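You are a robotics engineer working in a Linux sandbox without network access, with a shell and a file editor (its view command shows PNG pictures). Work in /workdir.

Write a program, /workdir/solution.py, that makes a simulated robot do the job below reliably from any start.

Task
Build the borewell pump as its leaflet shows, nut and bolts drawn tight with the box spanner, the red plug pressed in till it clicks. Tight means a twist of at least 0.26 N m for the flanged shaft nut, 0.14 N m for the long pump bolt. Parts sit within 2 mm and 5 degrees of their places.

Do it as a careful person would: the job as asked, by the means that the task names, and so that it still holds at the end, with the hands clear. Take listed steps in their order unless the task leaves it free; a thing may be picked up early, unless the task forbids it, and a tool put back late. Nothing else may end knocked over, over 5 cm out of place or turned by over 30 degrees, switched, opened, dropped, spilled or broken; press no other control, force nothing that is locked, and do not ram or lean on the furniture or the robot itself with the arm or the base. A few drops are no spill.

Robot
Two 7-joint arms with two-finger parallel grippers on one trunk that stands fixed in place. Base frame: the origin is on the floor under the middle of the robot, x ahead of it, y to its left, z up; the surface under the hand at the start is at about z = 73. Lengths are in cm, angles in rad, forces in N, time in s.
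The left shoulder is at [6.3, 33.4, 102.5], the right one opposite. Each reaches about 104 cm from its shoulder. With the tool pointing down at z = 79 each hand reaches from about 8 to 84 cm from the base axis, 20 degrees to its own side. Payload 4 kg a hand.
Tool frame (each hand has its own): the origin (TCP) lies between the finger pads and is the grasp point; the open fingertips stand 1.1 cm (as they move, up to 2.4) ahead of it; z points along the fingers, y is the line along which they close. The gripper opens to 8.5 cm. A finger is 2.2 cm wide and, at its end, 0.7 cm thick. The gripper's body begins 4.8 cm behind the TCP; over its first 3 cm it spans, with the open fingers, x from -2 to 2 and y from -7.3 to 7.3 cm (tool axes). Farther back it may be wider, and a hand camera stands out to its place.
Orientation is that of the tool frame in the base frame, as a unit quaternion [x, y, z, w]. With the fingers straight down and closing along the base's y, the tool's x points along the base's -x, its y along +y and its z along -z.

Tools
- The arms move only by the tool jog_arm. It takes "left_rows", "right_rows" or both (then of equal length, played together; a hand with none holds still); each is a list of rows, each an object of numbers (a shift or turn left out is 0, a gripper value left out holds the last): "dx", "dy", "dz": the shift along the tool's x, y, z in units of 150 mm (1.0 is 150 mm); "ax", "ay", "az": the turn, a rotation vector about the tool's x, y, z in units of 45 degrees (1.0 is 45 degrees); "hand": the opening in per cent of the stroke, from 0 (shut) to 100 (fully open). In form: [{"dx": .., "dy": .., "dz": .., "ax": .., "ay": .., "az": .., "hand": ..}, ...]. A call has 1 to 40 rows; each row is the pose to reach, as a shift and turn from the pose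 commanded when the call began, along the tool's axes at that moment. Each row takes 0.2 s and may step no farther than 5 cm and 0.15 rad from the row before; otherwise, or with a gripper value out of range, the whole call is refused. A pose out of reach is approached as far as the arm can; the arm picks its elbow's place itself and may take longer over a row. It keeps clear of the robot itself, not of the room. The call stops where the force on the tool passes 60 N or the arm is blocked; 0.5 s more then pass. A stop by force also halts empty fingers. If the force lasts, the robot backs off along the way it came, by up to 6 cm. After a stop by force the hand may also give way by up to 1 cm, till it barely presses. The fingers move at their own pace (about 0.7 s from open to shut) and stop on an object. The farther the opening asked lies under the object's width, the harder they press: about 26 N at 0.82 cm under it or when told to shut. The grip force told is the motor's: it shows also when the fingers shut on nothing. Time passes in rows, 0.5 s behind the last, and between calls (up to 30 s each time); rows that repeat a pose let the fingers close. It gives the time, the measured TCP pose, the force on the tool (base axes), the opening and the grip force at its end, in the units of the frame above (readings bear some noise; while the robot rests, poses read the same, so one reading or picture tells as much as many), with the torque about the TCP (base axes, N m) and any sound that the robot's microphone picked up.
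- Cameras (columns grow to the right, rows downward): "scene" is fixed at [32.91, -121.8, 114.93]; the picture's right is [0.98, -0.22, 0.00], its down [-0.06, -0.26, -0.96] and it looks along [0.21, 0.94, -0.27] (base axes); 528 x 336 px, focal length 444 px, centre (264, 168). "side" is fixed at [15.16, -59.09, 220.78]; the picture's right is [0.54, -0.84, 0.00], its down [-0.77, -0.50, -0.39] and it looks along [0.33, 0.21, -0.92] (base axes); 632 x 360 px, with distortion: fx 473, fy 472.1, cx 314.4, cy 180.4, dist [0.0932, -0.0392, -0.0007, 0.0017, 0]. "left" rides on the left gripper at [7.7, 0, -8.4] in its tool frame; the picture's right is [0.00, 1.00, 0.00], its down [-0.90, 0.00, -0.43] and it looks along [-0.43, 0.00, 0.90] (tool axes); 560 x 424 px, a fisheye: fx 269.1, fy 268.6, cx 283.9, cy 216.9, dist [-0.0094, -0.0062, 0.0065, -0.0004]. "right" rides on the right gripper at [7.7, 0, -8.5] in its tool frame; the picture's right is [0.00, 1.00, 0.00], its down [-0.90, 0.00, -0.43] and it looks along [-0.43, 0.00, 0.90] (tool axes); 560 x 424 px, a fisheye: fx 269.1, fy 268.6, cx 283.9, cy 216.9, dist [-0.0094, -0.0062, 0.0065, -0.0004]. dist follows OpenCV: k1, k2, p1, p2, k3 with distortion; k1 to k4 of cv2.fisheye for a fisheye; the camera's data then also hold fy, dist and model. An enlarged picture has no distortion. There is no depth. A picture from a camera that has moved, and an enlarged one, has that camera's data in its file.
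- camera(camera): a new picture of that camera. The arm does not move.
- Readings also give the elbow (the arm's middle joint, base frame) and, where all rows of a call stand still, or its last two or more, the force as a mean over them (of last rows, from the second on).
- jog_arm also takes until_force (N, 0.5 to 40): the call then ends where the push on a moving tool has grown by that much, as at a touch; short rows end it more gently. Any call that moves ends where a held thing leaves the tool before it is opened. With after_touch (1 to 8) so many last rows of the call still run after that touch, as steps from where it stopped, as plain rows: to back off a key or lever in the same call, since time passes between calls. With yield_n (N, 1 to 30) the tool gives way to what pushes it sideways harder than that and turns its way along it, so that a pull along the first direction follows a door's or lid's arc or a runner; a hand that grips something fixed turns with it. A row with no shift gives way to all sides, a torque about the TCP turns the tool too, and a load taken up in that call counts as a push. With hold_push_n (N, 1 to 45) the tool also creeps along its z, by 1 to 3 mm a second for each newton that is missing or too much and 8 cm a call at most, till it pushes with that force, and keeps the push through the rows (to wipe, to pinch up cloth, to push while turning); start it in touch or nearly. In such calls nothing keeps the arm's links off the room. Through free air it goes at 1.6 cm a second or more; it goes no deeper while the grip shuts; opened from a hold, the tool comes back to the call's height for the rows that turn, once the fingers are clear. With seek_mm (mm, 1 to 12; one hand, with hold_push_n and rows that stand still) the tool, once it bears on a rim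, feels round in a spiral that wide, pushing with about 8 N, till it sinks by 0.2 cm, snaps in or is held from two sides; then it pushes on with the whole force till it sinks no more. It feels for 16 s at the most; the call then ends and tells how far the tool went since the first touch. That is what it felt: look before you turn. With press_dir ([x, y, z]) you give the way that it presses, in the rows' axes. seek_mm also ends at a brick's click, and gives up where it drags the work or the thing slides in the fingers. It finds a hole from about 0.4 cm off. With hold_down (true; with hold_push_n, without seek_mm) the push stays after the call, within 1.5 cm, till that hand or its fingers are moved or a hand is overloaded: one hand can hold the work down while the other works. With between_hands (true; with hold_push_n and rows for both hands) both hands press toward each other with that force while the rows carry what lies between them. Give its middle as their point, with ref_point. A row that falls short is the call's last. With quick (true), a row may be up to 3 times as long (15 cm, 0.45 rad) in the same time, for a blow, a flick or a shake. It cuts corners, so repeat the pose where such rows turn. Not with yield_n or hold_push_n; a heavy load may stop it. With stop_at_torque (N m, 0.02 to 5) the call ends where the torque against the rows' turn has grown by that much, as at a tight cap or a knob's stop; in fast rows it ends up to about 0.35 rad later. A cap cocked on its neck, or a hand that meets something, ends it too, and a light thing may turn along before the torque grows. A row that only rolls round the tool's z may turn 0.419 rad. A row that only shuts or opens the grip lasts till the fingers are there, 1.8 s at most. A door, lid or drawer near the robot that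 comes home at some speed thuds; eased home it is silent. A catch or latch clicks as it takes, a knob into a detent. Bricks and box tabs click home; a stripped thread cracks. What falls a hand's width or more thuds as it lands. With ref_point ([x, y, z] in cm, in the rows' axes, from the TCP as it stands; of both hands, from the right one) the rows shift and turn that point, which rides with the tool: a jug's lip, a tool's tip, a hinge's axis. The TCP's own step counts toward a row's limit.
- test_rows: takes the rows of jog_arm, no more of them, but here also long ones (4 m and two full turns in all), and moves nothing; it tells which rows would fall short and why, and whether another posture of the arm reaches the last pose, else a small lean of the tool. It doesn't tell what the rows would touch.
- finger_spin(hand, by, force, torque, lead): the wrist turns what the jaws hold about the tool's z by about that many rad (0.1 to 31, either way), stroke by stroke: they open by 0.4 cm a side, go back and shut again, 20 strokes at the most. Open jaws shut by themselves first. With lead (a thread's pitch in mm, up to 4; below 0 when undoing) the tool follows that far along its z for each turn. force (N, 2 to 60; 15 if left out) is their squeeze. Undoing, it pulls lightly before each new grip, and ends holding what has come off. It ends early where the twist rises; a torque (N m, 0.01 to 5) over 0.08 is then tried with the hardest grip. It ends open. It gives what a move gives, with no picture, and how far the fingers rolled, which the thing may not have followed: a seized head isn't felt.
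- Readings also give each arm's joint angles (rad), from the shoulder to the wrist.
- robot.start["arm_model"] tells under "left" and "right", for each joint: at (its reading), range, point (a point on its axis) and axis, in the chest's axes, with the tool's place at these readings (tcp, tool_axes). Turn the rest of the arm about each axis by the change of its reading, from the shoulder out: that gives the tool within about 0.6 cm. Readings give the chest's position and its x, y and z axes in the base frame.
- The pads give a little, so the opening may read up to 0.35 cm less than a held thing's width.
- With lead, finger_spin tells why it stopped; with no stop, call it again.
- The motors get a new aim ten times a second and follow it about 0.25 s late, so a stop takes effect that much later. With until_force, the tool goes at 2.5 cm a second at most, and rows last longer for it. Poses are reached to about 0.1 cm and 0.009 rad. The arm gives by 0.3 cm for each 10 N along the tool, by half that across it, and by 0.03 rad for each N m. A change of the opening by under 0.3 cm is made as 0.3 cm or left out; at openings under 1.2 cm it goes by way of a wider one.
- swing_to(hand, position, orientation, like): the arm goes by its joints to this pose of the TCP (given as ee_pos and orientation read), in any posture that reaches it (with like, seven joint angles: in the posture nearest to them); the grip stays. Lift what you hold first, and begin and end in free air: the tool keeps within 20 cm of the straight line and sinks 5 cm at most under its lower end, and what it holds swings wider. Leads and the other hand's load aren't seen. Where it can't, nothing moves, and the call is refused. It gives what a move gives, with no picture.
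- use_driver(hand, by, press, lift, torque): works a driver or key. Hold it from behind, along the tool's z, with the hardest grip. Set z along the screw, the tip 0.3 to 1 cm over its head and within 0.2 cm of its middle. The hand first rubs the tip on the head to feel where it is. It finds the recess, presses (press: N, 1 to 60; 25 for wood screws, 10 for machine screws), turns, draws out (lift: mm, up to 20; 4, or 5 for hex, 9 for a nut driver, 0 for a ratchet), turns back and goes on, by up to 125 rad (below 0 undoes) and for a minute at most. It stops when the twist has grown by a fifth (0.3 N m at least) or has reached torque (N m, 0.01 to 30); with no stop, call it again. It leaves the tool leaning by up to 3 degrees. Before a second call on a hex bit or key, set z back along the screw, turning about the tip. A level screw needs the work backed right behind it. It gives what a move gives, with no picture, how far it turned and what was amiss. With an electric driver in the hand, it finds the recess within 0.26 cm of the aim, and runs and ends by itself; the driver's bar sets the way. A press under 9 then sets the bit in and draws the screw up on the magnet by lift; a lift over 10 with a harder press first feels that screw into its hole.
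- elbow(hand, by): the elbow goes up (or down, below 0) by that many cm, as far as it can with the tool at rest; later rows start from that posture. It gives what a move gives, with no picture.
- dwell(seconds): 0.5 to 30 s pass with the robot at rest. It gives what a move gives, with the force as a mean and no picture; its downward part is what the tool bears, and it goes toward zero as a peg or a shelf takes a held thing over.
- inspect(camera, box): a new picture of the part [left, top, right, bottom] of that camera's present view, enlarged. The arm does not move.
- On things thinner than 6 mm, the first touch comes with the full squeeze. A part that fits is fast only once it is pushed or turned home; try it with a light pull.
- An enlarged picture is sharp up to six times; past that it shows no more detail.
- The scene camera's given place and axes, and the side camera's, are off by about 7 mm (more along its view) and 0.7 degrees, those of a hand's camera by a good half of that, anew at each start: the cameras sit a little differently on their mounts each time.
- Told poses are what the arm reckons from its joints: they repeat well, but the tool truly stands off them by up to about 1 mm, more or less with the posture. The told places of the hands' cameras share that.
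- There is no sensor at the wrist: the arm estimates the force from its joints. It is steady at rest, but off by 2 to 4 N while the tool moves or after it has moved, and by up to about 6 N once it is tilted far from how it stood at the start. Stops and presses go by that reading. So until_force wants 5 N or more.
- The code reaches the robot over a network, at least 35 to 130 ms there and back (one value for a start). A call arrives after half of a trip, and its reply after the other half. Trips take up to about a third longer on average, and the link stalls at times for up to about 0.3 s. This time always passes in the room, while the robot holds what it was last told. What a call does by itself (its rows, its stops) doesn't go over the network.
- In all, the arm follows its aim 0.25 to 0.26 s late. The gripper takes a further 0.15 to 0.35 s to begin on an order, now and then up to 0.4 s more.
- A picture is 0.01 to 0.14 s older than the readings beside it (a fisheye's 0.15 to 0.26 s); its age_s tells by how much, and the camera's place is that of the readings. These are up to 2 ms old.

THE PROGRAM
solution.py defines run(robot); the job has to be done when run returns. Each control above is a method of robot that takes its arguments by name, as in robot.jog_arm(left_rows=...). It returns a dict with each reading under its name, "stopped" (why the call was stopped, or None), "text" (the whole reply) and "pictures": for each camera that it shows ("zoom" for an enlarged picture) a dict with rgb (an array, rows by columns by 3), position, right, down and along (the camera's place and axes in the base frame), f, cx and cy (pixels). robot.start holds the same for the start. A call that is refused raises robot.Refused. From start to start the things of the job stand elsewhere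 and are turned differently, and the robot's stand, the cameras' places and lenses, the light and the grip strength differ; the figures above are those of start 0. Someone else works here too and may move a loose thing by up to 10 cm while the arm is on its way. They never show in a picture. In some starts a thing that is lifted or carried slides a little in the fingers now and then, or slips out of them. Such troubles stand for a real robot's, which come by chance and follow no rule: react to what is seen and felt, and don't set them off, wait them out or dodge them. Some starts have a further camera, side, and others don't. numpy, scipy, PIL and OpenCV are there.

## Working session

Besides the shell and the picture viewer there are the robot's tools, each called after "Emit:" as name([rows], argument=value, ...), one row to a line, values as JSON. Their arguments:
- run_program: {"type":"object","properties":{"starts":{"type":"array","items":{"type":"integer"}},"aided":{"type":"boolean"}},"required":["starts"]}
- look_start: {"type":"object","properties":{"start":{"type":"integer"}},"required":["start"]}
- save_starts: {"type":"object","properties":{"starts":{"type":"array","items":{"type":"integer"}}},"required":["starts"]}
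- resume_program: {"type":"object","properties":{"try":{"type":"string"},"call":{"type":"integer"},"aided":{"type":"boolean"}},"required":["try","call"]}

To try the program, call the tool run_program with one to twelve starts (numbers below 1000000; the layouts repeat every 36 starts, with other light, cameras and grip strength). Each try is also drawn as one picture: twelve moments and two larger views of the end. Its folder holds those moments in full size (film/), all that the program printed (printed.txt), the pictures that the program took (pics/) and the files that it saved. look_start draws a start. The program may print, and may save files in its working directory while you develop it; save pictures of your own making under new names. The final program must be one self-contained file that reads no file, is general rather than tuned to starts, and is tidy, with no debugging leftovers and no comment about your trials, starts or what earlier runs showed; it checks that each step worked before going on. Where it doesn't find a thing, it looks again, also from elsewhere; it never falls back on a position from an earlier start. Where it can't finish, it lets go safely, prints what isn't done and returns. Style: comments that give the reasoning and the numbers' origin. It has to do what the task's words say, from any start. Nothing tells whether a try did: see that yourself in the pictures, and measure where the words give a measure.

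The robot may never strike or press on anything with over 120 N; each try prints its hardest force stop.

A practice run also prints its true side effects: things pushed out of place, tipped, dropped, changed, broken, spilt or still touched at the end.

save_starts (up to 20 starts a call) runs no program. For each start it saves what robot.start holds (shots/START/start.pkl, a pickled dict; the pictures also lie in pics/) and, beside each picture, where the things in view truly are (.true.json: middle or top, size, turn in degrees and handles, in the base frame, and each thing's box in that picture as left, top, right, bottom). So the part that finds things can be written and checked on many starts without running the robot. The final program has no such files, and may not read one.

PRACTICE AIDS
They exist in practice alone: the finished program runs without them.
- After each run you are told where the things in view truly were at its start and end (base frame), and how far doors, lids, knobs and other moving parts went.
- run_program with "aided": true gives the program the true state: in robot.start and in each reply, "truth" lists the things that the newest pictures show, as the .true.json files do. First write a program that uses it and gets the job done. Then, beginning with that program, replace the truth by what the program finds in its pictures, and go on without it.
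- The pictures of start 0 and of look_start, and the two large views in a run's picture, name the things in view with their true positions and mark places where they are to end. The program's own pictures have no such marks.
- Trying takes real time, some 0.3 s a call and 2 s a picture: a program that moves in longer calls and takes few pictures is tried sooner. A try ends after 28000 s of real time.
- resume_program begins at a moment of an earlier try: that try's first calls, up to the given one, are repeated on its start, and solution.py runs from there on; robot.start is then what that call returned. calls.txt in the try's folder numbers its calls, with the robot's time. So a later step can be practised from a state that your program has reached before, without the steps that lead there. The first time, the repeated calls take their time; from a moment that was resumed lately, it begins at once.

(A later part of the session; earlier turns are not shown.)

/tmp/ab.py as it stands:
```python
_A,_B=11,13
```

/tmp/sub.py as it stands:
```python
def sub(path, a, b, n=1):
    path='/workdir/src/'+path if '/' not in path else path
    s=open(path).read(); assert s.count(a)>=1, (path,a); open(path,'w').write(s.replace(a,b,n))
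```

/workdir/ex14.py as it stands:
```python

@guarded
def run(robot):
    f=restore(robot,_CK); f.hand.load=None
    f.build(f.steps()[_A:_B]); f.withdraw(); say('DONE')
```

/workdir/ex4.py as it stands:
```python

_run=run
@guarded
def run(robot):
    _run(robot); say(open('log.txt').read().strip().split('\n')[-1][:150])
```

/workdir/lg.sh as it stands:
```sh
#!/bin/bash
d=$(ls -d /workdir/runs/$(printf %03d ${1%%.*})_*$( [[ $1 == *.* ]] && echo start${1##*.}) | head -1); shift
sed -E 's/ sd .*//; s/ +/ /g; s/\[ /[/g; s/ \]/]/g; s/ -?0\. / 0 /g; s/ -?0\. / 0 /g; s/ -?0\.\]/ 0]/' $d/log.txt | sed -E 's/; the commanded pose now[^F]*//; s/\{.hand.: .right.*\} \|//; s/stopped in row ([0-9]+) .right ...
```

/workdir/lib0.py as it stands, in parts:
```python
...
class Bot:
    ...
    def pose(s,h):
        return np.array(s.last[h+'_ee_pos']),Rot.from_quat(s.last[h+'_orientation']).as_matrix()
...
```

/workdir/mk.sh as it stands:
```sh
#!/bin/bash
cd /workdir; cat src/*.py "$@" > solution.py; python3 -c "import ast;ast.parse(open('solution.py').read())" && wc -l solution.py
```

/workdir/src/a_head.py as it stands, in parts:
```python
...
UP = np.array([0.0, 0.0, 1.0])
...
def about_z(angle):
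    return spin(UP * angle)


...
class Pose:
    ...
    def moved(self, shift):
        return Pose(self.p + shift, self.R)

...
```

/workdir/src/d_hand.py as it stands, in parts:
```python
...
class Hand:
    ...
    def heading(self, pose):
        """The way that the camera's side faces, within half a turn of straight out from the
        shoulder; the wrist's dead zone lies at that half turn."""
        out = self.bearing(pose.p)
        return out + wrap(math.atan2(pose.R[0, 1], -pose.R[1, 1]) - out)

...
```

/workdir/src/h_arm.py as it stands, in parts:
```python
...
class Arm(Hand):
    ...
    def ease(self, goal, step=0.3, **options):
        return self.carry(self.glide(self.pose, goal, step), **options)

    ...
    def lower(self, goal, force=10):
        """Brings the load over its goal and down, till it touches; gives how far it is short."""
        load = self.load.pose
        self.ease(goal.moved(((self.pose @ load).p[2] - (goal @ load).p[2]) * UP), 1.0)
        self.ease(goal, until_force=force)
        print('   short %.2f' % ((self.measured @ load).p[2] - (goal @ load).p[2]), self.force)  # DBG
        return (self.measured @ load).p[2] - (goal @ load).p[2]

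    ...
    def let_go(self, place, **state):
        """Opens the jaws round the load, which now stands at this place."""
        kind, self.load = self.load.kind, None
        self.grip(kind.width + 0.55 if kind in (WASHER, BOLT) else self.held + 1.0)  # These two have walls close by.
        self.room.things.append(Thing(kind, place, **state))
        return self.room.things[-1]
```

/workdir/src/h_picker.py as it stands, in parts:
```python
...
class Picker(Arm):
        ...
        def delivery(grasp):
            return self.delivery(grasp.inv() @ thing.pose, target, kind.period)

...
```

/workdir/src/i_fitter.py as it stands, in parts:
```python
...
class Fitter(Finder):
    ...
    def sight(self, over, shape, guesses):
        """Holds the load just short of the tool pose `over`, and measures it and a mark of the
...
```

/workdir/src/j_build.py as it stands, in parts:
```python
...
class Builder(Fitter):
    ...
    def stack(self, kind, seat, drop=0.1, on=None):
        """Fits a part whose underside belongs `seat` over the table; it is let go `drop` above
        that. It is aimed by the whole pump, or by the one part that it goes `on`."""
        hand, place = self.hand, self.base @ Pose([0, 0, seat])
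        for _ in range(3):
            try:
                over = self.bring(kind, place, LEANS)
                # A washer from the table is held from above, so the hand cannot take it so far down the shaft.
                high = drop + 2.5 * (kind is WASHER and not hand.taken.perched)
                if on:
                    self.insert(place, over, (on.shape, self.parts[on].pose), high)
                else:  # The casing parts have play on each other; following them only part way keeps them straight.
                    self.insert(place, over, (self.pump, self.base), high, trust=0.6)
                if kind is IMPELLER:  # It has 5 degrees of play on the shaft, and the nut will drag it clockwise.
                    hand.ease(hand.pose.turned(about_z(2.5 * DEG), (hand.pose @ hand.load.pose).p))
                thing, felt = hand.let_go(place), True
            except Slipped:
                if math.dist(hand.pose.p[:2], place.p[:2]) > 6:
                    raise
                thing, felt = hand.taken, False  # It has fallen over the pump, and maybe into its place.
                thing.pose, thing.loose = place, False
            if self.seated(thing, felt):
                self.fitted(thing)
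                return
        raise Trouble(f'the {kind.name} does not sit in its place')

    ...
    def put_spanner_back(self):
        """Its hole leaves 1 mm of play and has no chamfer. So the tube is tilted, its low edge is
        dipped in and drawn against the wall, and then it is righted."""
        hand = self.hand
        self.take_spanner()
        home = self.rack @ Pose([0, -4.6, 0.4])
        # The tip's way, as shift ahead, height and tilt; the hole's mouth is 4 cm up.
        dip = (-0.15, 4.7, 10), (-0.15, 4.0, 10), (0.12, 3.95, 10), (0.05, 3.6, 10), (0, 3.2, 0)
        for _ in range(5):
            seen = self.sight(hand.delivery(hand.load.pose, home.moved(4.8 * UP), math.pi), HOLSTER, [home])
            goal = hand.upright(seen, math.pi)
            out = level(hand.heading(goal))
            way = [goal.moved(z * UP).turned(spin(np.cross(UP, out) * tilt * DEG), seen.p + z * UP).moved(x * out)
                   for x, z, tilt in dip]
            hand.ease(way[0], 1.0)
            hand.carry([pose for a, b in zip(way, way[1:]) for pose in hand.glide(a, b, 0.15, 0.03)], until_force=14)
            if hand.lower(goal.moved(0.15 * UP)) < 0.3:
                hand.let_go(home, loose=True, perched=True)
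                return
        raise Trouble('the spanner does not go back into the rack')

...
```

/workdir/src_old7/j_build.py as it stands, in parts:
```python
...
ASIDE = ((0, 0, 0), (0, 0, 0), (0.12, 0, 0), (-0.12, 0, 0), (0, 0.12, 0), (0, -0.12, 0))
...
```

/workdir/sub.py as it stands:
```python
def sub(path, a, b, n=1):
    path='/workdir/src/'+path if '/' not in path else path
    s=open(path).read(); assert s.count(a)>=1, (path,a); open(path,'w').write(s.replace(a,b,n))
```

Emit:
resume_program(try="063_start39", call=415)

```text
start 39: the program ran to its end; ended at 1015 s after 12 calls; force stops 0; side effects: bw spanner is still touched; picture: runs/064_start39/film.png
truly, at the start (base frame, cm): fibre thrust washer middle [63.7, -8.8, 74.7], turned -90.0 degrees; black stage impeller middle [39.5, -33.9, 74.0], turned -161.0 degrees; cream diffuser bowl middle [33.8, -52.5, 74.2], turned 55.0 degrees; black stage impeller middle [45.3, 8.7, 74.0], turned -6.0 degrees; cream diffuser bowl middle [62.9, -46.7, 74.2], turned -102.0 degrees; black stage impeller middle [48.0, -25.3, 74.0], turned -23.0 degrees; cream diffuser bowl middle [42.9, -42.8, 74.2], turned -33.0 degrees; black stage impeller middle [53.3, -5.1, 74.0], turned 174.0 degrees; cream diffuser bowl middle [47.0, -65.4, 74.2], turned -49.0 degrees; bronze shaft sleeve middle [52.2, -15.2, 73.6], turned -99.0 degrees; grey valve body middle [70.0, -35.1, 74.9], turned -175.0 degrees; blue valve poppet middle [70.8, -24.1, 74.3], turned -152.0 degrees; brass discharge head middle [62.3, -72.6, 75.1], turned -27.0 degrees; flanged shaft nut middle [63.7, -13.5, 74.7], turned -90.0 degrees; long pump bolt middle [71.8, -0.5, 81.7], turned -90.0 degrees; long pump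 bolt middle [72.2, -4.6, 81.7], turned -90.0 degrees
truly, at the end (base frame, cm): fibre thrust washer middle [57.5, -30.0, 77.4], turned -84.0 degrees; black stage impeller middle [57.5, -30.0, 78.6], turned 148.0 degrees; cream diffuser bowl middle [57.6, -30.0, 78.8], turned 96.0 degrees; black stage impeller middle [57.5, -30.0, 84.6], turned -95.0 degrees; cream diffuser bowl middle [57.5, -30.0, 84.8], turned -67.0 degrees; black stage impeller middle [57.5, -30.0, 80.6], turned -33.0 degrees; cream diffuser bowl middle [57.5, -30.0, 80.8], turned -13.0 degrees; black stage impeller middle [57.5, -30.0, 82.6], turned 146.0 degrees; cream diffuser bowl middle [57.6, -30.0, 82.8], turned -10.0 degrees; bronze shaft sleeve middle [57.5, -30.1, 86.2], turned -113.0 degrees; grey valve body middle [70.0, -35.1, 74.9], turned -175.0 degrees; blue valve poppet middle [70.8, -24.1, 74.3], turned -152.0 degrees; brass discharge head middle [62.3, -72.6, 75.1], turned -27.0 degrees; flanged shaft nut middle [57.5, -30.0, 87.3], turned -129.0 degrees; long pump bolt middle [71.8, -0.5, 81.7], turned -90.0 degrees; long pump bolt middle [72.2, -4.6, 81.7], turned -90.0 degrees
[ 0.7 -2.  -1. ] [ 0.23 -0.07 -0.01]
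down [ 0.    0.   -0.15] [-0.02  0.   -0.15] [ 0.6 -2.7 -0.7] [ 0.32 -0.06  0.04] 1.6
down [ 0.   0.  -0.3] [ 0.01  0.01 -0.31] [ 0.8 -2.6 -0.7] [ 0.33 -0.06  0.08] 1.6
down [ 0.    0.   -0.45] [ 0.03  0.01 -0.36] [ 0.7 -2.9  1.5] [ 0.35 -0.07  0.08] 1.6
down [ 0.   0.  -0.6] [ 0.02  0.02 -0.36] [ 0.3 -3.1  3.2] [ 0.31 -0.05  0.07] 1.6
down [ 0.    0.   -0.75] [ 0.03  0.02 -0.36] [-0.5 -3.6  5.9] [ 0.29 -0.01  0.08] 1.6
down [ 0.   0.  -0.9] [ 0.02  0.02 -0.36] [-0.6 -3.7  6.9] [ 0.29 -0.04  0.08] 1.6
side [ 0.1  0.  -0.9] [ 0.13  0.03 -0.36] [-0.9 -3.1  6.4] [ 0.28 -0.03  0.08] 1.6
side [-0.1  0.  -0.9] [ 0.08  0.01 -0.38] [ 2.1 -3.3  5.6] [ 0.34 -0.27  0.12] 1.6
side [-0.   0.1 -0.9] [ 0.13  0.05 -0.37] [ 0.6 -4.1  5.8] [ 0.24 -0.17  0.07] 1.6
side [-0.  -0.1 -0.9] [ 0.12  0.   -0.37] [ 1.5 -2.8  5.5] [ 0.35 -0.04  0.09] 1.6
side [-0.   0.  -0.9] [ 0.11  0.02 -0.37] [ 1.7 -3.6  5.6] [ 0.31 -0.09  0.1 ] 1.6
```

```bash
cd /workdir && python3 - <<'E'
from sub import sub
sub('j_build.py','''            if hand.lower(goal.moved(0.15 * UP)) < 0.3:
                hand.let_go(home, loose=True, perched=True)
                return
''','''            for aside in ASIDE[1:]:  # The socket can catch once more 1.2 cm in; then it is tried a little aside.
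                if hand.lower(goal.moved(0.15 * UP + about_z(hand.heading(goal)) @ aside)) < 0.3:
                    hand.let_go(home, loose=True, perched=True)
                    return
                hand.ease(hand.pose.moved(0.4 * UP))
''')
sub('j_build.py','''        for _ in range(5):
            seen = self.sight(hand.delivery(hand.load.pose, home''','''        for _ in range(3):
            seen = self.sight(hand.delivery(hand.load.pose, home''')
E
sed 's/; f.hand.load=None//' ex14.py > ex17.py; echo "_A,_B=15,16" > /tmp/ab.py; ./rs.sh 63.39 406 "/tmp/ab.py ex17.py"; for s in 36 47; do W=130 ./lg.sh 63.$s . 900 | grep -vE "force|TEST|swung|wound" | grep -B2 -E "short [23]\." | grep -vE "^--" | cut -c1-70 | paste - - - | sed -E 's/#[0-9]+ //g'; done
```

```text
2321 solution.py
runs/063_start39
 held SPANNER 0.78 d [-0.06 -0.04 0.1 -0.39 0.03 0.7]	 sight HOLE 0.53 d [0.17 -0.02 0.12 0 0 0]	 short 2.76 [0. 2.2 -0.3]
 held SPANNER 0.73 d [0.03 0.02 0.01 0.08 -0.14 0.74]	 sight HOLE 0.42 d [0.16 -0.12 0.06 0 0 0]	 short 3.99 [-0.7 1.7 -1.2]
 held SPANNER 0.75 d [-0.47 -0.06 0.1 -0.44 3.6 -3.03]	 sight HOLE 0.46 d [0.13 -0.08 0.07 0 0 0]	 short 2.81 [0.9 1.4 -0.3]
 held SPANNER 0.79 d [-0.27 0.03 0.07 0.19 2.02 -0.2]	 sight HOLE 0.49 d [0.17 -0.07 0.1 0 0 0]	 short 2.80 [-0.3 1.3 -0.7]
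 sight HOLE 0.44 d [0.15 -0.07 0.07 0 0 0]	 OFF [0.234 -0.006 1.024 0.007 -0.013 0.002] [0.234 0.937 -0.492 1.127	 short 3.05 [-1. 1.9 -1.4]
 held SPANNER 0.78 d [-0.18 -0.02 1.27 -0.2 1.51 -0.69]	 sight HOLE 0.49 d [0.17 -0.08 0.1 0 0 0]	 short 2.77 [-0.2 2.2 -0.1]
 held BOLT 0.64 d [-0.07 0.03 0.08 -0.29 -0.42 0.8]	 sight HOLE 0.87 d [-0.07 -0.02 0 0 0 0]	 short 2.27 [1.1 0.7 0.7]
 held SPANNER 0.75 d [-0.02 0.1 0.1 0.77 -0.41 -0.11]	 sight HOLE 0.70 d [-0.1 -0.02 0.03 0 0 0]	 short 2.87 [0. -0.9 0.9]
 held SPANNER 0.76 d [-0.23 -0.07 0.04 -0.54 1.6 -2.35]	 sight HOLE 0.69 d [-0.1 -0.03 0.04 0 0 0]	 short 2.81 [1.3 -0.6 -1.3]
 sight HOLE 0.73 d [-0.11 -0.04 0.03 0 0 0]	 OFF [0.122 0.068 0.585 0.008 -0.009 0.004] [0.333 0.874 -0.253 1.185 	 short 3.46 [-1.2 -0.2 1.4]
```

Emit:
resume_program(try="063_start39", call=406)

```text
start 39: the program ran to its end; ended at 1021 s after 17 calls; force stops 0; side effects: none; picture: runs/065_start39/film.png
truly, at the start (base frame, cm): fibre thrust washer middle [63.7, -8.8, 74.7], turned -90.0 degrees; black stage impeller middle [39.5, -33.9, 74.0], turned -161.0 degrees; cream diffuser bowl middle [33.8, -52.5, 74.2], turned 55.0 degrees; black stage impeller middle [45.3, 8.7, 74.0], turned -6.0 degrees; cream diffuser bowl middle [62.9, -46.7, 74.2], turned -102.0 degrees; black stage impeller middle [48.0, -25.3, 74.0], turned -23.0 degrees; cream diffuser bowl middle [42.9, -42.8, 74.2], turned -33.0 degrees; black stage impeller middle [53.3, -5.1, 74.0], turned 174.0 degrees; cream diffuser bowl middle [47.0, -65.4, 74.2], turned -49.0 degrees; bronze shaft sleeve middle [52.2, -15.2, 73.6], turned -99.0 degrees; grey valve body middle [70.0, -35.1, 74.9], turned -175.0 degrees; blue valve poppet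 middle [70.8, -24.1, 74.3], turned -152.0 degrees; brass discharge head middle [62.3, -72.6, 75.1], turned -27.0 degrees; flanged shaft nut middle [63.7, -13.5, 74.7], turned -90.0 degrees; long pump bolt middle [71.8, -0.5, 81.7], turned -90.0 degrees; long pump bolt middle [72.2, -4.6, 81.7], turned -90.0 degrees
truly, at the end (base frame, cm): fibre thrust washer middle [57.5, -30.0, 77.4], turned -84.0 degrees; black stage impeller middle [57.5, -30.0, 78.6], turned 148.0 degrees; cream diffuser bowl middle [57.6, -30.0, 78.8], turned 96.0 degrees; black stage impeller middle [57.5, -30.0, 84.6], turned -95.0 degrees; cream diffuser bowl middle [57.5, -30.0, 84.8], turned -67.0 degrees; black stage impeller middle [57.5, -30.0, 80.6], turned -33.0 degrees; cream diffuser bowl middle [57.5, -30.0, 80.8], turned -13.0 degrees; black stage impeller middle [57.5, -30.0, 82.6], turned 146.0 degrees; cream diffuser bowl middle [57.6, -30.0, 82.8], turned -10.0 degrees; bronze shaft sleeve middle [57.5, -30.1, 86.2], turned -113.0 degrees; grey valve body middle [70.0, -35.1, 74.9], turned -175.0 degrees; blue valve poppet middle [70.8, -24.1, 74.3], turned -152.0 degrees; brass discharge head middle [62.3, -72.6, 75.1], turned -27.0 degrees; flanged shaft nut middle [57.5, -30.0, 87.3], turned -129.0 degrees; long pump bolt middle [71.8, -0.5, 81.7], turned -90.0 degrees; long pump bolt middle [72.2, -4.6, 81.7], turned -90.0 degrees
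DONE
```

```bash
cd /workdir && W=120 ./lg.sh 65 . 30
```

```text
resumed, off by [0.03 -0.03 -0.42 -0.002 0.008 0.004]
 #411 held SPANNER 0.77 d [-0.12 -0.02 0.03 -0.18 0.52 -0.03]
 #413 sight HOLE 0.77 d [-0.1 -0.04 0.05 0 0 0]
 #417 t1008 jog_arm {'until_force': 10} | STOP r6 force F [3.0, -3.6, -2.4] T [0.45, 0.05, 0.17] w 1.6
 short 2.65 [3. -3.6 -2.4]
 short 0.06 [1.1 -1.8 -1.2]
== spanner back after the nut at call 421 t 1014
```

```bash
cd /workdir && ./mk.sh dbg.py ex4.py && rm -rf src_old9 && cp -r src src_old9 && df -h /workdir | tail -1
```

```text
2319 solution.py
/dev/vda        252G   15G   67G  19% /
```

Emit:
run_program(starts=[48,49,50,51,52,53,54,55,56,57,58,59])

```text
start 48: the program ran to its end; ended at 1746 s after 675 calls; force stops 0; side effects: none; picture: runs/066_start48/film.png
truly, at the start (base frame, cm): fibre thrust washer middle [63.7, -3.8, 74.7], turned -90.0 degrees; black stage impeller middle [47.2, 12.9, 74.0], turned 99.0 degrees; cream diffuser bowl middle [47.2, -22.3, 74.2], turned 161.0 degrees; black stage impeller middle [35.3, -14.4, 74.0], turned 119.0 degrees; cream diffuser bowl middle [73.2, -45.1, 74.2], turned 67.0 degrees; black stage impeller middle [54.5, -12.0, 74.0], turned -135.0 degrees; cream diffuser bowl middle [67.6, -35.0, 74.2], turned 179.0 degrees; black stage impeller middle [47.5, 4.6, 74.0], turned 113.0 degrees; cream diffuser bowl middle [71.1, -66.7, 74.2], turned 22.0 degrees; bronze shaft sleeve middle [74.8, -18.7, 73.6], turned -38.0 degrees; grey valve body middle [39.8, -66.9, 74.9], turned 88.0 degrees; blue valve poppet middle [42.8, -9.2, 74.3], turned -110.0 degrees; brass discharge head middle [58.1, -38.1, 75.1], turned -175.0 degrees; flanged shaft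 nut middle [63.7, -8.5, 74.7], turned -90.0 degrees; long pump bolt middle [71.8, 4.5, 81.7], turned -90.0 degrees; long pump bolt middle [72.2, 0.4, 81.7], turned -90.0 degrees
truly, at the end (base frame, cm): fibre thrust washer middle [57.6, -24.9, 77.4], turned -80.0 degrees; black stage impeller middle [57.5, -25.0, 84.6], turned 86.0 degrees; cream diffuser bowl middle [57.5, -25.0, 78.8], turned 167.0 degrees; black stage impeller middle [57.5, -25.0, 78.6], turned 89.0 degrees; cream diffuser bowl middle [57.5, -25.0, 82.8], turned 118.0 degrees; black stage impeller middle [57.5, -25.0, 80.6], turned -153.0 degrees; cream diffuser bowl middle [57.5, -25.0, 80.8], turned -161.0 degrees; black stage impeller middle [57.5, -25.0, 82.6], turned 86.0 degrees; cream diffuser bowl middle [57.5, -25.0, 84.8], turned 58.0 degrees; bronze shaft sleeve middle [57.6, -25.0, 86.2], turned 3.0 degrees; grey valve body middle [57.5, -24.9, 87.5], turned 139.0 degrees; blue valve poppet middle [57.5, -24.9, 89.6], turned -159.0 degrees; brass discharge head middle [57.5, -25.0, 91.1], turned 90.0 degrees; flanged shaft nut middle [57.5, -25.0, 87.3], turned -134.0 degrees; long pump bolt middle [57.5, -29.0, 84.2], turned -170.0 degrees; long pump bolt middle [57.5, -21.0, 84.2], turned 155.0 degrees
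The pump is built.

start 49: the program ran to its end; ended at 1713 s after 644 calls; force stops 0; side effects: none; picture: runs/066_start49/film.png
truly, at the start (base frame, cm): fibre thrust washer middle [63.7, -3.8, 74.7], turned -90.0 degrees; black stage impeller middle [55.7, -12.9, 74.0], turned -96.0 degrees; cream diffuser bowl middle [69.3, -28.1, 74.2], turned 136.0 degrees; black stage impeller middle [43.7, 7.2, 74.0], turned 103.0 degrees; cream diffuser bowl middle [51.9, -39.4, 74.2], turned 64.0 degrees; black stage impeller middle [44.5, -14.5, 74.0], turned -41.0 degrees; cream diffuser bowl middle [42.2, -61.2, 74.2], turned 176.0 degrees; black stage impeller middle [56.2, 0.2, 74.0], turned -157.0 degrees; cream diffuser bowl middle [67.7, -37.1, 74.2], turned 84.0 degrees; bronze shaft sleeve middle [58.2, 12.1, 73.6], turned 4.0 degrees; grey valve body middle [37.2, -40.8, 74.9], turned 133.0 degrees; blue valve poppet middle [42.7, -2.5, 74.3], turned -107.0 degrees; brass discharge head middle [62.5, -45.0, 75.1], turned 1.0 degrees; flanged shaft nut middle [63.7, -8.5, 74.7], turned -90.0 degrees; long pump bolt middle [71.8, 4.5, 81.7], turned -90.0 degrees; long pump bolt middle [72.2, 0.4, 81.7], turned -90.0 degrees
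truly, at the end (base frame, cm): fibre thrust washer middle [57.5, -24.9, 77.4], turned -78.0 degrees; black stage impeller middle [57.5, -25.0, 80.6], turned -89.0 degrees; cream diffuser bowl middle [57.5, -25.0, 84.8], turned 141.0 degrees; black stage impeller middle [57.5, -25.0, 82.6], turned 91.0 degrees; cream diffuser bowl middle [57.5, -25.0, 78.8], turned 99.0 degrees; black stage impeller middle [57.5, -25.0, 78.6], turned -28.0 degrees; cream diffuser bowl middle [57.5, -25.0, 80.8], turned -152.0 degrees; black stage impeller middle [57.5, -25.0, 84.6], turned 149.0 degrees; cream diffuser bowl middle [57.5, -25.0, 82.8], turned 94.0 degrees; bronze shaft sleeve middle [57.6, -24.9, 86.2], turned -32.0 degrees; grey valve body middle [57.5, -25.0, 87.5], turned 157.0 degrees; blue valve poppet middle [57.5, -25.0, 89.6], turned -137.0 degrees; brass discharge head middle [57.5, -25.0, 91.1], turned -90.0 degrees; flanged shaft nut middle [57.5, -25.0, 87.3], turned -103.0 degrees; long pump bolt middle [57.5, -29.0, 84.2], turned -166.0 degrees; long pump bolt middle [57.5, -21.0, 84.2], turned 158.0 degrees
The pump is built.

start 50: the program ran to its end; ended at 1741 s after 659 calls; force stops 0; side effects: none; picture: runs/066_start50/film.png
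truly, at the start (base frame, cm): fibre thrust washer middle [68.7, -13.8, 74.7], turned -90.0 degrees; black stage impeller middle [52.0, -40.1, 74.0], turned 58.0 degrees; cream diffuser bowl middle [37.6, -35.5, 74.2], turned 149.0 degrees; black stage impeller middle [47.3, -7.0, 74.0], turned 17.0 degrees; cream diffuser bowl middle [59.7, -79.2, 74.2], turned 164.0 degrees; black stage impeller middle [60.4, -6.2, 74.0], turned -19.0 degrees; cream diffuser bowl middle [72.2, -29.9, 74.2], turned -175.0 degrees; black stage impeller middle [70.3, 8.4, 74.0], turned -90.0 degrees; cream diffuser bowl middle [54.9, -57.2, 74.2], turned -103.0 degrees; bronze shaft sleeve middle [51.8, 4.2, 73.6], turned 35.0 degrees; grey valve body middle [63.3, -50.3, 74.9], turned 98.0 degrees; blue valve poppet middle [52.3, -32.5, 74.3], turned -44.0 degrees; brass discharge head middle [67.1, -68.2, 75.1], turned 3.0 degrees; flanged shaft nut middle [68.7, -18.5, 74.7], turned -90.0 degrees; long pump bolt middle [76.8, -5.5, 81.7], turned -90.0 degrees; long pump bolt middle [77.2, -9.6, 81.7], turned -90.0 degrees
truly, at the end (base frame, cm): fibre thrust washer middle [62.5, -35.0, 77.4], turned -91.0 degrees; black stage impeller middle [62.5, -35.0, 78.6], turned 89.0 degrees; cream diffuser bowl middle [62.5, -35.0, 78.8], turned 143.0 degrees; black stage impeller middle [62.5, -35.0, 80.6], turned -32.0 degrees; cream diffuser bowl middle [62.5, -35.0, 84.8], turned -156.0 degrees; black stage impeller middle [62.5, -35.0, 82.6], turned -32.0 degrees; cream diffuser bowl middle [62.5, -35.0, 82.8], turned -60.0 degrees; black stage impeller middle [62.5, -35.0, 84.6], turned -91.0 degrees; cream diffuser bowl middle [62.5, -34.9, 80.8], turned -77.0 degrees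; bronze shaft sleeve middle [62.5, -35.0, 86.2], turned -9.0 degrees; grey valve body middle [62.5, -34.9, 87.5], turned 112.0 degrees; blue valve poppet middle [62.5, -35.0, 89.6], turned -49.0 degrees; brass discharge head middle [62.5, -35.0, 91.1], turned 90.0 degrees; flanged shaft nut middle [62.5, -35.0, 87.3], turned -125.0 degrees; long pump bolt middle [62.5, -39.0, 84.2], turned -171.0 degrees; long pump bolt middle [62.5, -31.0, 84.2], turned 130.0 degrees
The pump is built.

start 51: the program ran to its end; ended at 1946 s after 781 calls; force stops 0; side effects: none; picture: runs/066_start51/film.png
truly, at the start (base frame, cm): fibre thrust washer middle [63.7, -3.8, 74.7], turned -90.0 degrees; black stage impeller middle [55.7, -10.7, 74.0], turned 39.0 degrees; cream diffuser bowl middle [36.3, -52.4, 74.2], turned -161.0 degrees; black stage impeller middle [70.2, -20.6, 74.0], turned 140.0 degrees; cream diffuser bowl middle [53.0, -41.2, 74.2], turned 135.0 degrees; black stage impeller middle [67.2, 17.1, 74.0], turned -134.0 degrees; cream diffuser bowl middle [46.2, -30.8, 74.2], turned -85.0 degrees; black stage impeller middle [43.5, 4.3, 74.0], turned 151.0 degrees; cream diffuser bowl middle [57.1, -72.1, 74.2], turned -32.0 degrees; bronze shaft sleeve middle [75.0, 14.8, 73.6], turned 24.0 degrees; grey valve body middle [53.7, -54.9, 74.9], turned 136.0 degrees; blue valve poppet middle [58.9, 10.6, 74.3], turned 32.0 degrees; brass discharge head middle [64.0, -38.3, 75.1], turned -168.0 degrees; flanged shaft nut middle [63.7, -8.5, 74.7], turned -90.0 degrees; long pump bolt middle [71.8, 4.5, 81.7], turned -90.0 degrees; long pump bolt middle [72.2, 0.4, 81.7], turned -90.0 degrees
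truly, at the end (base frame, cm): fibre thrust washer middle [57.5, -25.0, 77.4], turned -81.0 degrees; black stage impeller middle [57.5, -25.0, 80.6], turned 28.0 degrees; cream diffuser bowl middle [57.5, -25.0, 78.8], turned -121.0 degrees; black stage impeller middle [57.5, -25.0, 82.6], turned 147.0 degrees; cream diffuser bowl middle [57.5, -25.0, 82.8], turned 149.0 degrees; black stage impeller middle [57.5, -25.0, 84.6], turned -155.0 degrees; cream diffuser bowl middle [57.5, -25.0, 80.8], turned -61.0 degrees; black stage impeller middle [57.5, -25.0, 78.6], turned 89.0 degrees; cream diffuser bowl middle [57.5, -25.0, 84.8], turned 13.0 degrees; bronze shaft sleeve middle [57.5, -25.0, 86.2], turned 93.0 degrees; grey valve body middle [57.5, -25.0, 87.5], turned 170.0 degrees; blue valve poppet middle [57.5, -25.0, 89.6], turned 2.0 degrees; brass discharge head middle [57.5, -25.0, 91.1], turned -90.0 degrees; flanged shaft nut middle [57.5, -25.0, 87.3], turned -146.0 degrees; long pump bolt middle [57.5, -29.0, 84.2], turned 169.0 degrees; long pump bolt middle [57.5, -21.0, 84.2], turned 141.0 degrees
The pump is built.

start 52: the program ran to its end; ended at 2982 s after 1608 calls; force stops 0; side effects: none; picture: runs/066_start52/film.png
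truly, at the start (base frame, cm): fibre thrust washer middle [63.7, -3.8, 74.7], turned -90.0 degrees; black stage impeller middle [68.9, -29.8, 74.0], turned 49.0 degrees; cream diffuser bowl middle [42.3, -18.7, 74.2], turned -169.0 degrees; black stage impeller middle [79.1, 10.3, 74.0], turned -11.0 degrees; cream diffuser bowl middle [33.0, -31.2, 74.2], turned 121.0 degrees; black stage impeller middle [54.8, -11.4, 74.0], turned 132.0 degrees; cream diffuser bowl middle [71.5, -19.7, 74.2], turned 108.0 degrees; black stage impeller middle [59.2, 14.3, 74.0], turned -173.0 degrees; cream diffuser bowl middle [72.5, -50.7, 74.2], turned 145.0 degrees; bronze shaft sleeve middle [48.8, -9.8, 73.6], turned -140.0 degrees; grey valve body middle [66.7, -38.7, 74.9], turned -150.0 degrees; blue valve poppet middle [55.6, 21.2, 74.3], turned 20.0 degrees; brass discharge head middle [51.7, -37.9, 75.1], turned 46.0 degrees; flanged shaft nut middle [63.7, -8.5, 74.7], turned -90.0 degrees; long pump bolt middle [71.8, 4.5, 81.7], turned -90.0 degrees; long pump bolt middle [72.2, 0.4, 81.7], turned -90.0 degrees
truly, at the end (base frame, cm): fibre thrust washer middle [57.5, -25.0, 77.4], turned -77.0 degrees; black stage impeller middle [56.7, -37.3, 74.3], turned 83.0 degrees; cream diffuser bowl middle [57.6, -25.0, 80.8], turned 176.0 degrees; black stage impeller middle [57.5, -25.0, 82.6], turned -88.0 degrees; cream diffuser bowl middle [57.6, -25.0, 78.8], turned 106.0 degrees; black stage impeller middle [57.5, -25.0, 78.6], turned 91.0 degrees; cream diffuser bowl middle [57.5, -25.0, 82.8], turned 123.0 degrees; black stage impeller middle [57.5, -25.0, 80.6], turned 150.0 degrees; cream diffuser bowl middle [72.5, -50.7, 74.2], turned 145.0 degrees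; bronze shaft sleeve middle [48.8, -9.8, 73.6], turned -140.0 degrees; grey valve body middle [66.7, -38.7, 74.9], turned -150.0 degrees; blue valve poppet middle [55.6, 21.2, 74.3], turned 20.0 degrees; brass discharge head middle [51.7, -37.9, 75.1], turned 46.0 degrees; flanged shaft nut middle [63.7, -8.5, 74.7], turned -90.0 degrees; long pump bolt middle [71.8, 4.5, 81.7], turned -90.0 degrees; long pump bolt middle [72.2, 0.4, 81.7], turned -90.0 degrees
Stopped: the impeller could not be found and taken. Not done: impeller 4, bowl 4, sleeve, shaft nut, run the nut down, tighten the nut, spanner back a

start 53: the program ran to its end; ended at 1661 s after 614 calls; force stops 0; side effects: none; picture: runs/066_start53/film.png
truly, at the start (base frame, cm): fibre thrust washer middle [63.7, -3.8, 74.7], turned -90.0 degrees; black stage impeller middle [48.9, -7.8, 74.0], turned -158.0 degrees; cream diffuser bowl middle [36.4, -21.8, 74.2], turned 173.0 degrees; black stage impeller middle [38.3, -4.0, 74.0], turned 84.0 degrees; cream diffuser bowl middle [40.5, -52.3, 74.2], turned 7.0 degrees; black stage impeller middle [55.0, 7.2, 74.0], turned -98.0 degrees; cream diffuser bowl middle [67.0, -29.8, 74.2], turned -72.0 degrees; black stage impeller middle [66.5, -20.5, 74.0], turned -39.0 degrees; cream diffuser bowl middle [45.2, -23.1, 74.2], turned 33.0 degrees; bronze shaft sleeve middle [66.2, 11.1, 73.6], turned -147.0 degrees; grey valve body middle [52.8, -46.8, 74.9], turned -127.0 degrees; blue valve poppet middle [47.2, 14.3, 74.3], turned -144.0 degrees; brass discharge head middle [47.4, -35.0, 75.1], turned 14.0 degrees; flanged shaft nut middle [63.7, -8.5, 74.7], turned -90.0 degrees; long pump bolt middle [71.8, 4.5, 81.7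], turned -90.0 degrees; long pump bolt middle [72.2, 0.4, 81.7], turned -90.0 degrees
truly, at the end (base frame, cm): fibre thrust washer middle [57.5, -24.9, 77.4], turned -81.0 degrees; black stage impeller middle [57.5, -25.0, 80.6], turned -151.0 degrees; cream diffuser bowl middle [57.5, -25.0, 78.8], turned 163.0 degrees; black stage impeller middle [57.5, -25.0, 78.6], turned 31.0 degrees; cream diffuser bowl middle [57.5, -25.0, 80.8], turned 47.0 degrees; black stage impeller middle [57.5, -25.0, 84.6], turned -153.0 degrees; cream diffuser bowl middle [57.4, -25.0, 84.8], turned -67.0 degrees; black stage impeller middle [57.5, -25.0, 82.6], turned -90.0 degrees; cream diffuser bowl middle [57.5, -25.0, 82.8], turned 28.0 degrees; bronze shaft sleeve middle [57.5, -25.0, 86.2], turned -106.0 degrees; grey valve body middle [57.4, -25.0, 87.5], turned -102.0 degrees; blue valve poppet middle [57.5, -24.9, 89.6], turned 176.0 degrees; brass discharge head middle [57.5, -25.0, 91.1], turned 90.0 degrees; flanged shaft nut middle [57.5, -25.0, 87.3], turned -115.0 degrees; long pump bolt middle [57.5, -29.0, 84.2], turned -160.0 degrees; long pump bolt middle [57.5, -21.0, 84.2], turned 179.0 degrees
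The pump is built.

start 54: the program ran to its end; ended at 1685 s after 628 calls; force stops 0; side effects: none; picture: runs/066_start54/film.png
truly, at the start (base frame, cm): fibre thrust washer middle [63.7, -3.8, 74.7], turned -90.0 degrees; black stage impeller middle [59.4, -37.3, 74.0], turned 167.0 degrees; cream diffuser bowl middle [46.6, -30.7, 74.2], turned 31.0 degrees; black stage impeller middle [67.5, -22.4, 74.0], turned 122.0 degrees; cream diffuser bowl middle [46.6, -50.1, 74.2], turned 86.0 degrees; black stage impeller middle [54.0, -8.6, 74.0], turned 103.0 degrees; cream diffuser bowl middle [42.7, -20.2, 74.2], turned -64.0 degrees; black stage impeller middle [50.9, 2.1, 74.0], turned -164.0 degrees; cream diffuser bowl middle [64.5, -47.4, 74.2], turned -178.0 degrees; bronze shaft sleeve middle [71.6, -16.7, 73.6], turned -90.0 degrees; grey valve body middle [61.0, -60.5, 74.9], turned 108.0 degrees; blue valve poppet middle [30.7, -16.2, 74.3], turned 175.0 degrees; brass discharge head middle [77.3, -61.9, 75.1], turned 52.0 degrees; flanged shaft nut middle [63.7, -8.5, 74.7], turned -90.0 degrees; long pump bolt middle [71.8, 4.5, 81.7], turned -90.0 degrees; long pump bolt middle [72.2, 0.4, 81.7], turned -90.0 degrees
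truly, at the end (base frame, cm): fibre thrust washer middle [57.5, -25.0, 77.4], turned -81.0 degrees; black stage impeller middle [57.5, -25.0, 78.6], turned 151.0 degrees; cream diffuser bowl middle [57.5, -25.0, 80.8], turned 46.0 degrees; black stage impeller middle [57.5, -25.0, 84.6], turned 88.0 degrees; cream diffuser bowl middle [57.5, -25.0, 82.8], turned 106.0 degrees; black stage impeller middle [57.5, -25.0, 80.6], turned 90.0 degrees; cream diffuser bowl middle [57.5, -24.9, 78.8], turned -74.0 degrees; black stage impeller middle [57.5, -25.0, 82.6], turned 151.0 degrees; cream diffuser bowl middle [57.5, -24.9, 84.8], turned -158.0 degrees; bronze shaft sleeve middle [57.5, -25.0, 86.2], turned -102.0 degrees; grey valve body middle [57.5, -24.9, 87.5], turned 142.0 degrees; blue valve poppet middle [57.4, -24.9, 89.6], turned 141.0 degrees; brass discharge head middle [57.5, -25.0, 91.1], turned 90.0 degrees; flanged shaft nut middle [57.5, -25.0, 87.3], turned -110.0 degrees; long pump bolt middle [57.5, -29.0, 84.2], turned -169.0 degrees; long pump bolt middle [57.5, -21.0, 84.2], turned 174.0 degrees
The pump is built.

start 55: the program ran to its end; ended at 1588 s after 690 calls; force stops 0; side effects: none; picture: runs/066_start55/film.png
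truly, at the start (base frame, cm): fibre thrust washer middle [63.7, -3.8, 74.7], turned -90.0 degrees; black stage impeller middle [37.9, -30.2, 74.0], turned 75.0 degrees; cream diffuser bowl middle [50.1, -34.8, 74.2], turned -153.0 degrees; black stage impeller middle [61.2, 7.6, 74.0], turned 66.0 degrees; cream diffuser bowl middle [37.0, -56.1, 74.2], turned -100.0 degrees; black stage impeller middle [56.1, -12.1, 74.0], turned -91.0 degrees; cream diffuser bowl middle [68.2, -25.9, 74.2], turned 158.0 degrees; black stage impeller middle [69.8, -17.2, 74.0], turned 164.0 degrees; cream diffuser bowl middle [58.2, -45.5, 74.2], turned 60.0 degrees; bronze shaft sleeve middle [45.0, -7.3, 73.6], turned 32.0 degrees; grey valve body middle [68.8, -35.8, 74.9], turned -98.0 degrees; blue valve poppet middle [44.3, -16.4, 74.3], turned -80.0 degrees; brass discharge head middle [73.4, -56.4, 75.1], turned 6.0 degrees; flanged shaft nut middle [63.7, -8.5, 74.7], turned -90.0 degrees; long pump bolt middle [71.8, 4.5, 81.7], turned -90.0 degrees; long pump bolt middle [72.2, 0.4, 81.7], turned -90.0 degrees
truly, at the end (base frame, cm): fibre thrust washer middle [57.5, -24.9, 77.4], turned -81.0 degrees; black stage impeller middle [57.5, -25.0, 78.6], turned 89.0 degrees; cream diffuser bowl middle [57.6, -25.0, 80.8], turned -144.0 degrees; black stage impeller middle [57.5, -25.0, 84.6], turned 30.0 degrees; cream diffuser bowl middle [57.5, -25.0, 78.8], turned -54.0 degrees; black stage impeller middle [57.5, -25.0, 80.6], turned -92.0 degrees; cream diffuser bowl middle [57.6, -25.0, 84.8], turned 131.0 degrees; black stage impeller middle [57.5, -25.0, 82.6], turned 148.0 degrees; cream diffuser bowl middle [57.6, -25.0, 82.8], turned 86.0 degrees; bronze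 shaft sleeve middle [57.5, -25.0, 86.2], turned 7.0 degrees; grey valve body middle [57.7, -25.0, 87.5], turned -85.0 degrees; blue valve poppet middle [57.6, -24.9, 89.6], turned -93.0 degrees; brass discharge head middle [57.7, -24.9, 91.1], turned 93.0 degrees; flanged shaft nut middle [57.5, -25.0, 87.3], turned -113.0 degrees; long pump bolt middle [51.9, -38.6, 73.9], turned 149.0 degrees; long pump bolt middle [57.5, -21.0, 84.2], turned -177.0 degrees
Stopped: the thread does not take. Not done: run the second bolt down, tighten the first bolt, tighten the second bolt, spanner back after the bolts,

start 56: the program ran to its end; ended at 1709 s after 688 calls; force stops 0; side effects: none; picture: runs/066_start56/film.png
truly, at the start (base frame, cm): fibre thrust washer middle [68.7, -8.8, 74.7], turned -90.0 degrees; black stage impeller middle [54.9, -7.0, 74.0], turned -160.0 degrees; cream diffuser bowl middle [55.5, -38.5, 74.2], turned -114.0 degrees; black stage impeller middle [43.2, -13.8, 74.0], turned 5.0 degrees; cream diffuser bowl middle [52.8, -20.0, 74.2], turned -154.0 degrees; black stage impeller middle [68.9, -19.0, 74.0], turned 168.0 degrees; cream diffuser bowl middle [45.4, -31.8, 74.2], turned -84.0 degrees; black stage impeller middle [77.1, -27.4, 74.0], turned 72.0 degrees; cream diffuser bowl middle [74.4, -53.3, 74.2], turned -159.0 degrees; bronze shaft sleeve middle [61.9, -10.0, 73.6], turned -122.0 degrees; grey valve body middle [65.9, -47.7, 74.9], turned 175.0 degrees; blue valve poppet middle [59.6, 6.9, 74.3], turned -107.0 degrees; brass discharge head middle [63.5, -62.9, 75.1], turned 77.0 degrees; flanged shaft nut middle [68.7, -13.5, 74.7], turned -90.0 degrees; long pump bolt middle [76.8, -0.5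, 81.7], turned -90.0 degrees; long pump bolt middle [77.2, -4.6, 81.7], turned -90.0 degrees
truly, at the end (base frame, cm): fibre thrust washer middle [62.5, -29.9, 77.4], turned -77.0 degrees; black stage impeller middle [62.5, -30.0, 80.6], turned -154.0 degrees; cream diffuser bowl middle [62.5, -30.0, 82.8], turned -104.0 degrees; black stage impeller middle [62.5, -30.0, 78.6], turned -30.0 degrees; cream diffuser bowl middle [62.5, -30.0, 80.8], turned 171.0 degrees; black stage impeller middle [62.5, -30.0, 82.6], turned 148.0 degrees; cream diffuser bowl middle [62.5, -30.0, 78.8], turned -84.0 degrees; black stage impeller middle [62.5, -30.0, 84.6], turned 87.0 degrees; cream diffuser bowl middle [62.5, -30.0, 84.8], turned -159.0 degrees; bronze shaft sleeve middle [62.5, -30.0, 86.2], turned -152.0 degrees; grey valve body middle [62.5, -30.0, 87.5], turned -171.0 degrees; blue valve poppet middle [62.5, -30.0, 89.6], turned -143.0 degrees; brass discharge head middle [62.5, -30.0, 91.1], turned 90.0 degrees; flanged shaft nut middle [62.5, -30.0, 87.3], turned -143.0 degrees; long pump bolt middle [62.5, -34.0, 84.2], turned 139.0 degrees; long pump bolt middle [62.5, -26.0, 84.2], turned 109.0 degrees
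The pump is built.

start 57: the program ran to its end; ended at 1777 s after 711 calls; force stops 0; side effects: none; picture: runs/066_start57/film.png
truly, at the start (base frame, cm): fibre thrust washer middle [63.7, -3.8, 74.7], turned -90.0 degrees; black stage impeller middle [45.8, -25.4, 74.0], turned 173.0 degrees; cream diffuser bowl middle [67.4, -33.4, 74.2], turned -92.0 degrees; black stage impeller middle [44.7, -12.6, 74.0], turned -80.0 degrees; cream diffuser bowl middle [54.9, -40.6, 74.2], turned 124.0 degrees; black stage impeller middle [80.7, 7.8, 74.0], turned 58.0 degrees; cream diffuser bowl middle [33.6, -26.2, 74.2], turned -28.0 degrees; black stage impeller middle [38.9, 5.3, 74.0], turned 147.0 degrees; cream diffuser bowl middle [34.8, -56.1, 74.2], turned -43.0 degrees; bronze shaft sleeve middle [43.8, 16.8, 73.6], turned 128.0 degrees; grey valve body middle [69.6, -20.7, 74.9], turned 125.0 degrees; blue valve poppet middle [55.2, -7.7, 74.3], turned -164.0 degrees; brass discharge head middle [65.2, -65.0, 75.1], turned 117.0 degrees; flanged shaft nut middle [63.7, -8.5, 74.7], turned -90.0 degrees; long pump bolt middle [71.8, 4.5, 81.7], turned -90.0 degrees; long pump bolt middle [72.2, 0.4, 81.7], turned -90.0 degrees
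truly, at the end (base frame, cm): fibre thrust washer middle [57.5, -25.0, 77.4], turned -80.0 degrees; black stage impeller middle [57.5, -25.0, 78.6], turned 150.0 degrees; cream diffuser bowl middle [57.5, -25.1, 84.8], turned -63.0 degrees; black stage impeller middle [57.5, -25.0, 80.6], turned -91.0 degrees; cream diffuser bowl middle [57.5, -25.1, 82.8], turned 139.0 degrees; black stage impeller middle [57.5, -25.0, 84.6], turned -32.0 degrees; cream diffuser bowl middle [57.5, -25.0, 78.8], turned -43.0 degrees; black stage impeller middle [57.5, -25.0, 82.6], turned 88.0 degrees; cream diffuser bowl middle [57.5, -25.0, 80.8], turned 2.0 degrees; bronze shaft sleeve middle [57.5, -25.0, 86.2], turned 74.0 degrees; grey valve body middle [57.5, -25.1, 87.5], turned 105.0 degrees; blue valve poppet middle [57.5, -25.0, 89.6], turned -164.0 degrees; brass discharge head middle [57.5, -25.0, 91.1], turned 90.0 degrees; flanged shaft nut middle [57.5, -25.0, 87.3], turned -131.0 degrees; long pump bolt middle [57.5, -29.0, 84.2], turned -133.0 degrees; long pump bolt middle [57.5, -21.0, 84.2], turned 109.0 degrees
The pump is built.

start 58: the program ran to its end; ended at 1855 s after 689 calls; force stops 0; side effects: none; picture: runs/066_start58/film.png
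truly, at the start (base frame, cm): fibre thrust washer middle [63.7, -3.8, 74.7], turned -90.0 degrees; black stage impeller middle [40.6, 10.1, 74.0], turned 174.0 degrees; cream diffuser bowl middle [67.3, -32.7, 74.2], turned 20.0 degrees; black stage impeller middle [82.4, 2.1, 74.0], turned -127.0 degrees; cream diffuser bowl middle [68.8, -61.8, 74.2], turned -8.0 degrees; black stage impeller middle [42.5, -3.4, 74.0], turned -100.0 degrees; cream diffuser bowl middle [36.0, -26.0, 74.2], turned 125.0 degrees; black stage impeller middle [49.5, -11.5, 74.0], turned 92.0 degrees; cream diffuser bowl middle [50.4, -33.7, 74.2], turned 46.0 degrees; bronze shaft sleeve middle [56.5, -11.0, 73.6], turned -8.0 degrees; grey valve body middle [64.9, -16.7, 74.9], turned 122.0 degrees; blue valve poppet middle [56.7, -3.2, 74.3], turned 22.0 degrees; brass discharge head middle [69.2, -45.0, 75.1], turned -24.0 degrees; flanged shaft nut middle [63.7, -8.5, 74.7], turned -90.0 degrees; long pump bolt middle [71.8, 4.5, 81.7], turned -90.0 degrees; long pump bolt middle [72.2, 0.4, 81.7], turned -90.0 degrees
truly, at the end (base frame, cm): fibre thrust washer middle [57.6, -24.9, 77.4], turned -77.0 degrees; black stage impeller middle [57.5, -25.0, 82.6], turned 147.0 degrees; cream diffuser bowl middle [57.5, -25.0, 82.8], turned 50.0 degrees; black stage impeller middle [57.5, -25.0, 84.6], turned 145.0 degrees; cream diffuser bowl middle [57.5, -25.0, 84.8], turned 27.0 degrees; black stage impeller middle [57.5, -25.0, 78.6], turned -149.0 degrees; cream diffuser bowl middle [57.5, -25.0, 78.8], turned 120.0 degrees; black stage impeller middle [57.5, -25.0, 80.6], turned 90.0 degrees; cream diffuser bowl middle [57.5, -25.0, 80.8], turned 56.0 degrees; bronze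 shaft sleeve middle [57.5, -24.9, 86.2], turned -12.0 degrees; grey valve body middle [57.5, -25.0, 87.5], turned -92.0 degrees; blue valve poppet middle [57.5, -24.9, 89.6], turned 2.0 degrees; brass discharge head middle [57.5, -25.0, 91.1], turned -90.0 degrees; flanged shaft nut middle [57.5, -25.0, 87.3], turned -124.0 degrees; long pump bolt middle [57.5, -29.0, 84.2], turned 163.0 degrees; long pump bolt middle [57.5, -21.0, 84.2], turned 97.0 degrees
The pump is built.

start 59: the program ran to its end; ended at 1840 s after 703 calls; force stops 0; side effects: none; picture: runs/066_start59/film.png
truly, at the start (base frame, cm): fibre thrust washer middle [63.7, -3.8, 74.7], turned -90.0 degrees; black stage impeller middle [55.0, -8.9, 74.0], turned 152.0 degrees; cream diffuser bowl middle [33.5, -29.8, 74.2], turned -78.0 degrees; black stage impeller middle [41.1, 2.5, 74.0], turned 174.0 degrees; cream diffuser bowl middle [55.5, -52.4, 74.2], turned -178.0 degrees; black stage impeller middle [87.3, 8.0, 74.0], turned 97.0 degrees; cream diffuser bowl middle [66.9, -45.9, 74.2], turned 46.0 degrees; black stage impeller middle [59.7, 7.3, 74.0], turned -126.0 degrees; cream diffuser bowl middle [55.7, -43.4, 74.2], turned 59.0 degrees; bronze shaft sleeve middle [81.7, -1.0, 73.6], turned -83.0 degrees; grey valve body middle [73.3, -21.7, 74.9], turned -169.0 degrees; blue valve poppet middle [65.1, -20.0, 74.3], turned -80.0 degrees; brass discharge head middle [44.0, -68.8, 75.1], turned 161.0 degrees; flanged shaft nut middle [63.7, -8.5, 74.7], turned -90.0 degrees; long pump bolt middle [71.8, 4.5, 81.7], turned -90.0 degrees; long pump bolt middle [72.2, 0.4, 81.7], turned -90.0 degrees
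truly, at the end (base frame, cm): fibre thrust washer middle [57.5, -24.9, 77.4], turned -79.0 degrees; black stage impeller middle [57.5, -25.0, 80.6], turned 143.0 degrees; cream diffuser bowl middle [57.5, -25.0, 78.8], turned -87.0 degrees; black stage impeller middle [57.5, -25.0, 78.6], turned 151.0 degrees; cream diffuser bowl middle [57.5, -25.0, 82.8], turned -148.0 degrees; black stage impeller middle [57.5, -25.0, 84.6], turned 146.0 degrees; cream diffuser bowl middle [57.5, -25.0, 84.8], turned 93.0 degrees; black stage impeller middle [57.5, -25.0, 82.6], turned -152.0 degrees; cream diffuser bowl middle [57.5, -25.0, 80.8], turned 59.0 degrees; bronze shaft sleeve middle [57.6, -25.0, 86.2], turned -178.0 degrees; grey valve body middle [57.5, -25.0, 87.5], turned -139.0 degrees; blue valve poppet middle [57.4, -25.0, 89.6], turned 45.0 degrees; brass discharge head middle [57.5, -25.0, 91.1], turned -90.0 degrees; flanged shaft nut middle [57.5, -25.0, 87.3], turned -135.0 degrees; long pump bolt middle [57.5, -29.0, 84.2], turned 159.0 degrees; long pump bolt middle [57.5, -21.0, 84.2], turned 139.0 degrees
The pump is built.
```

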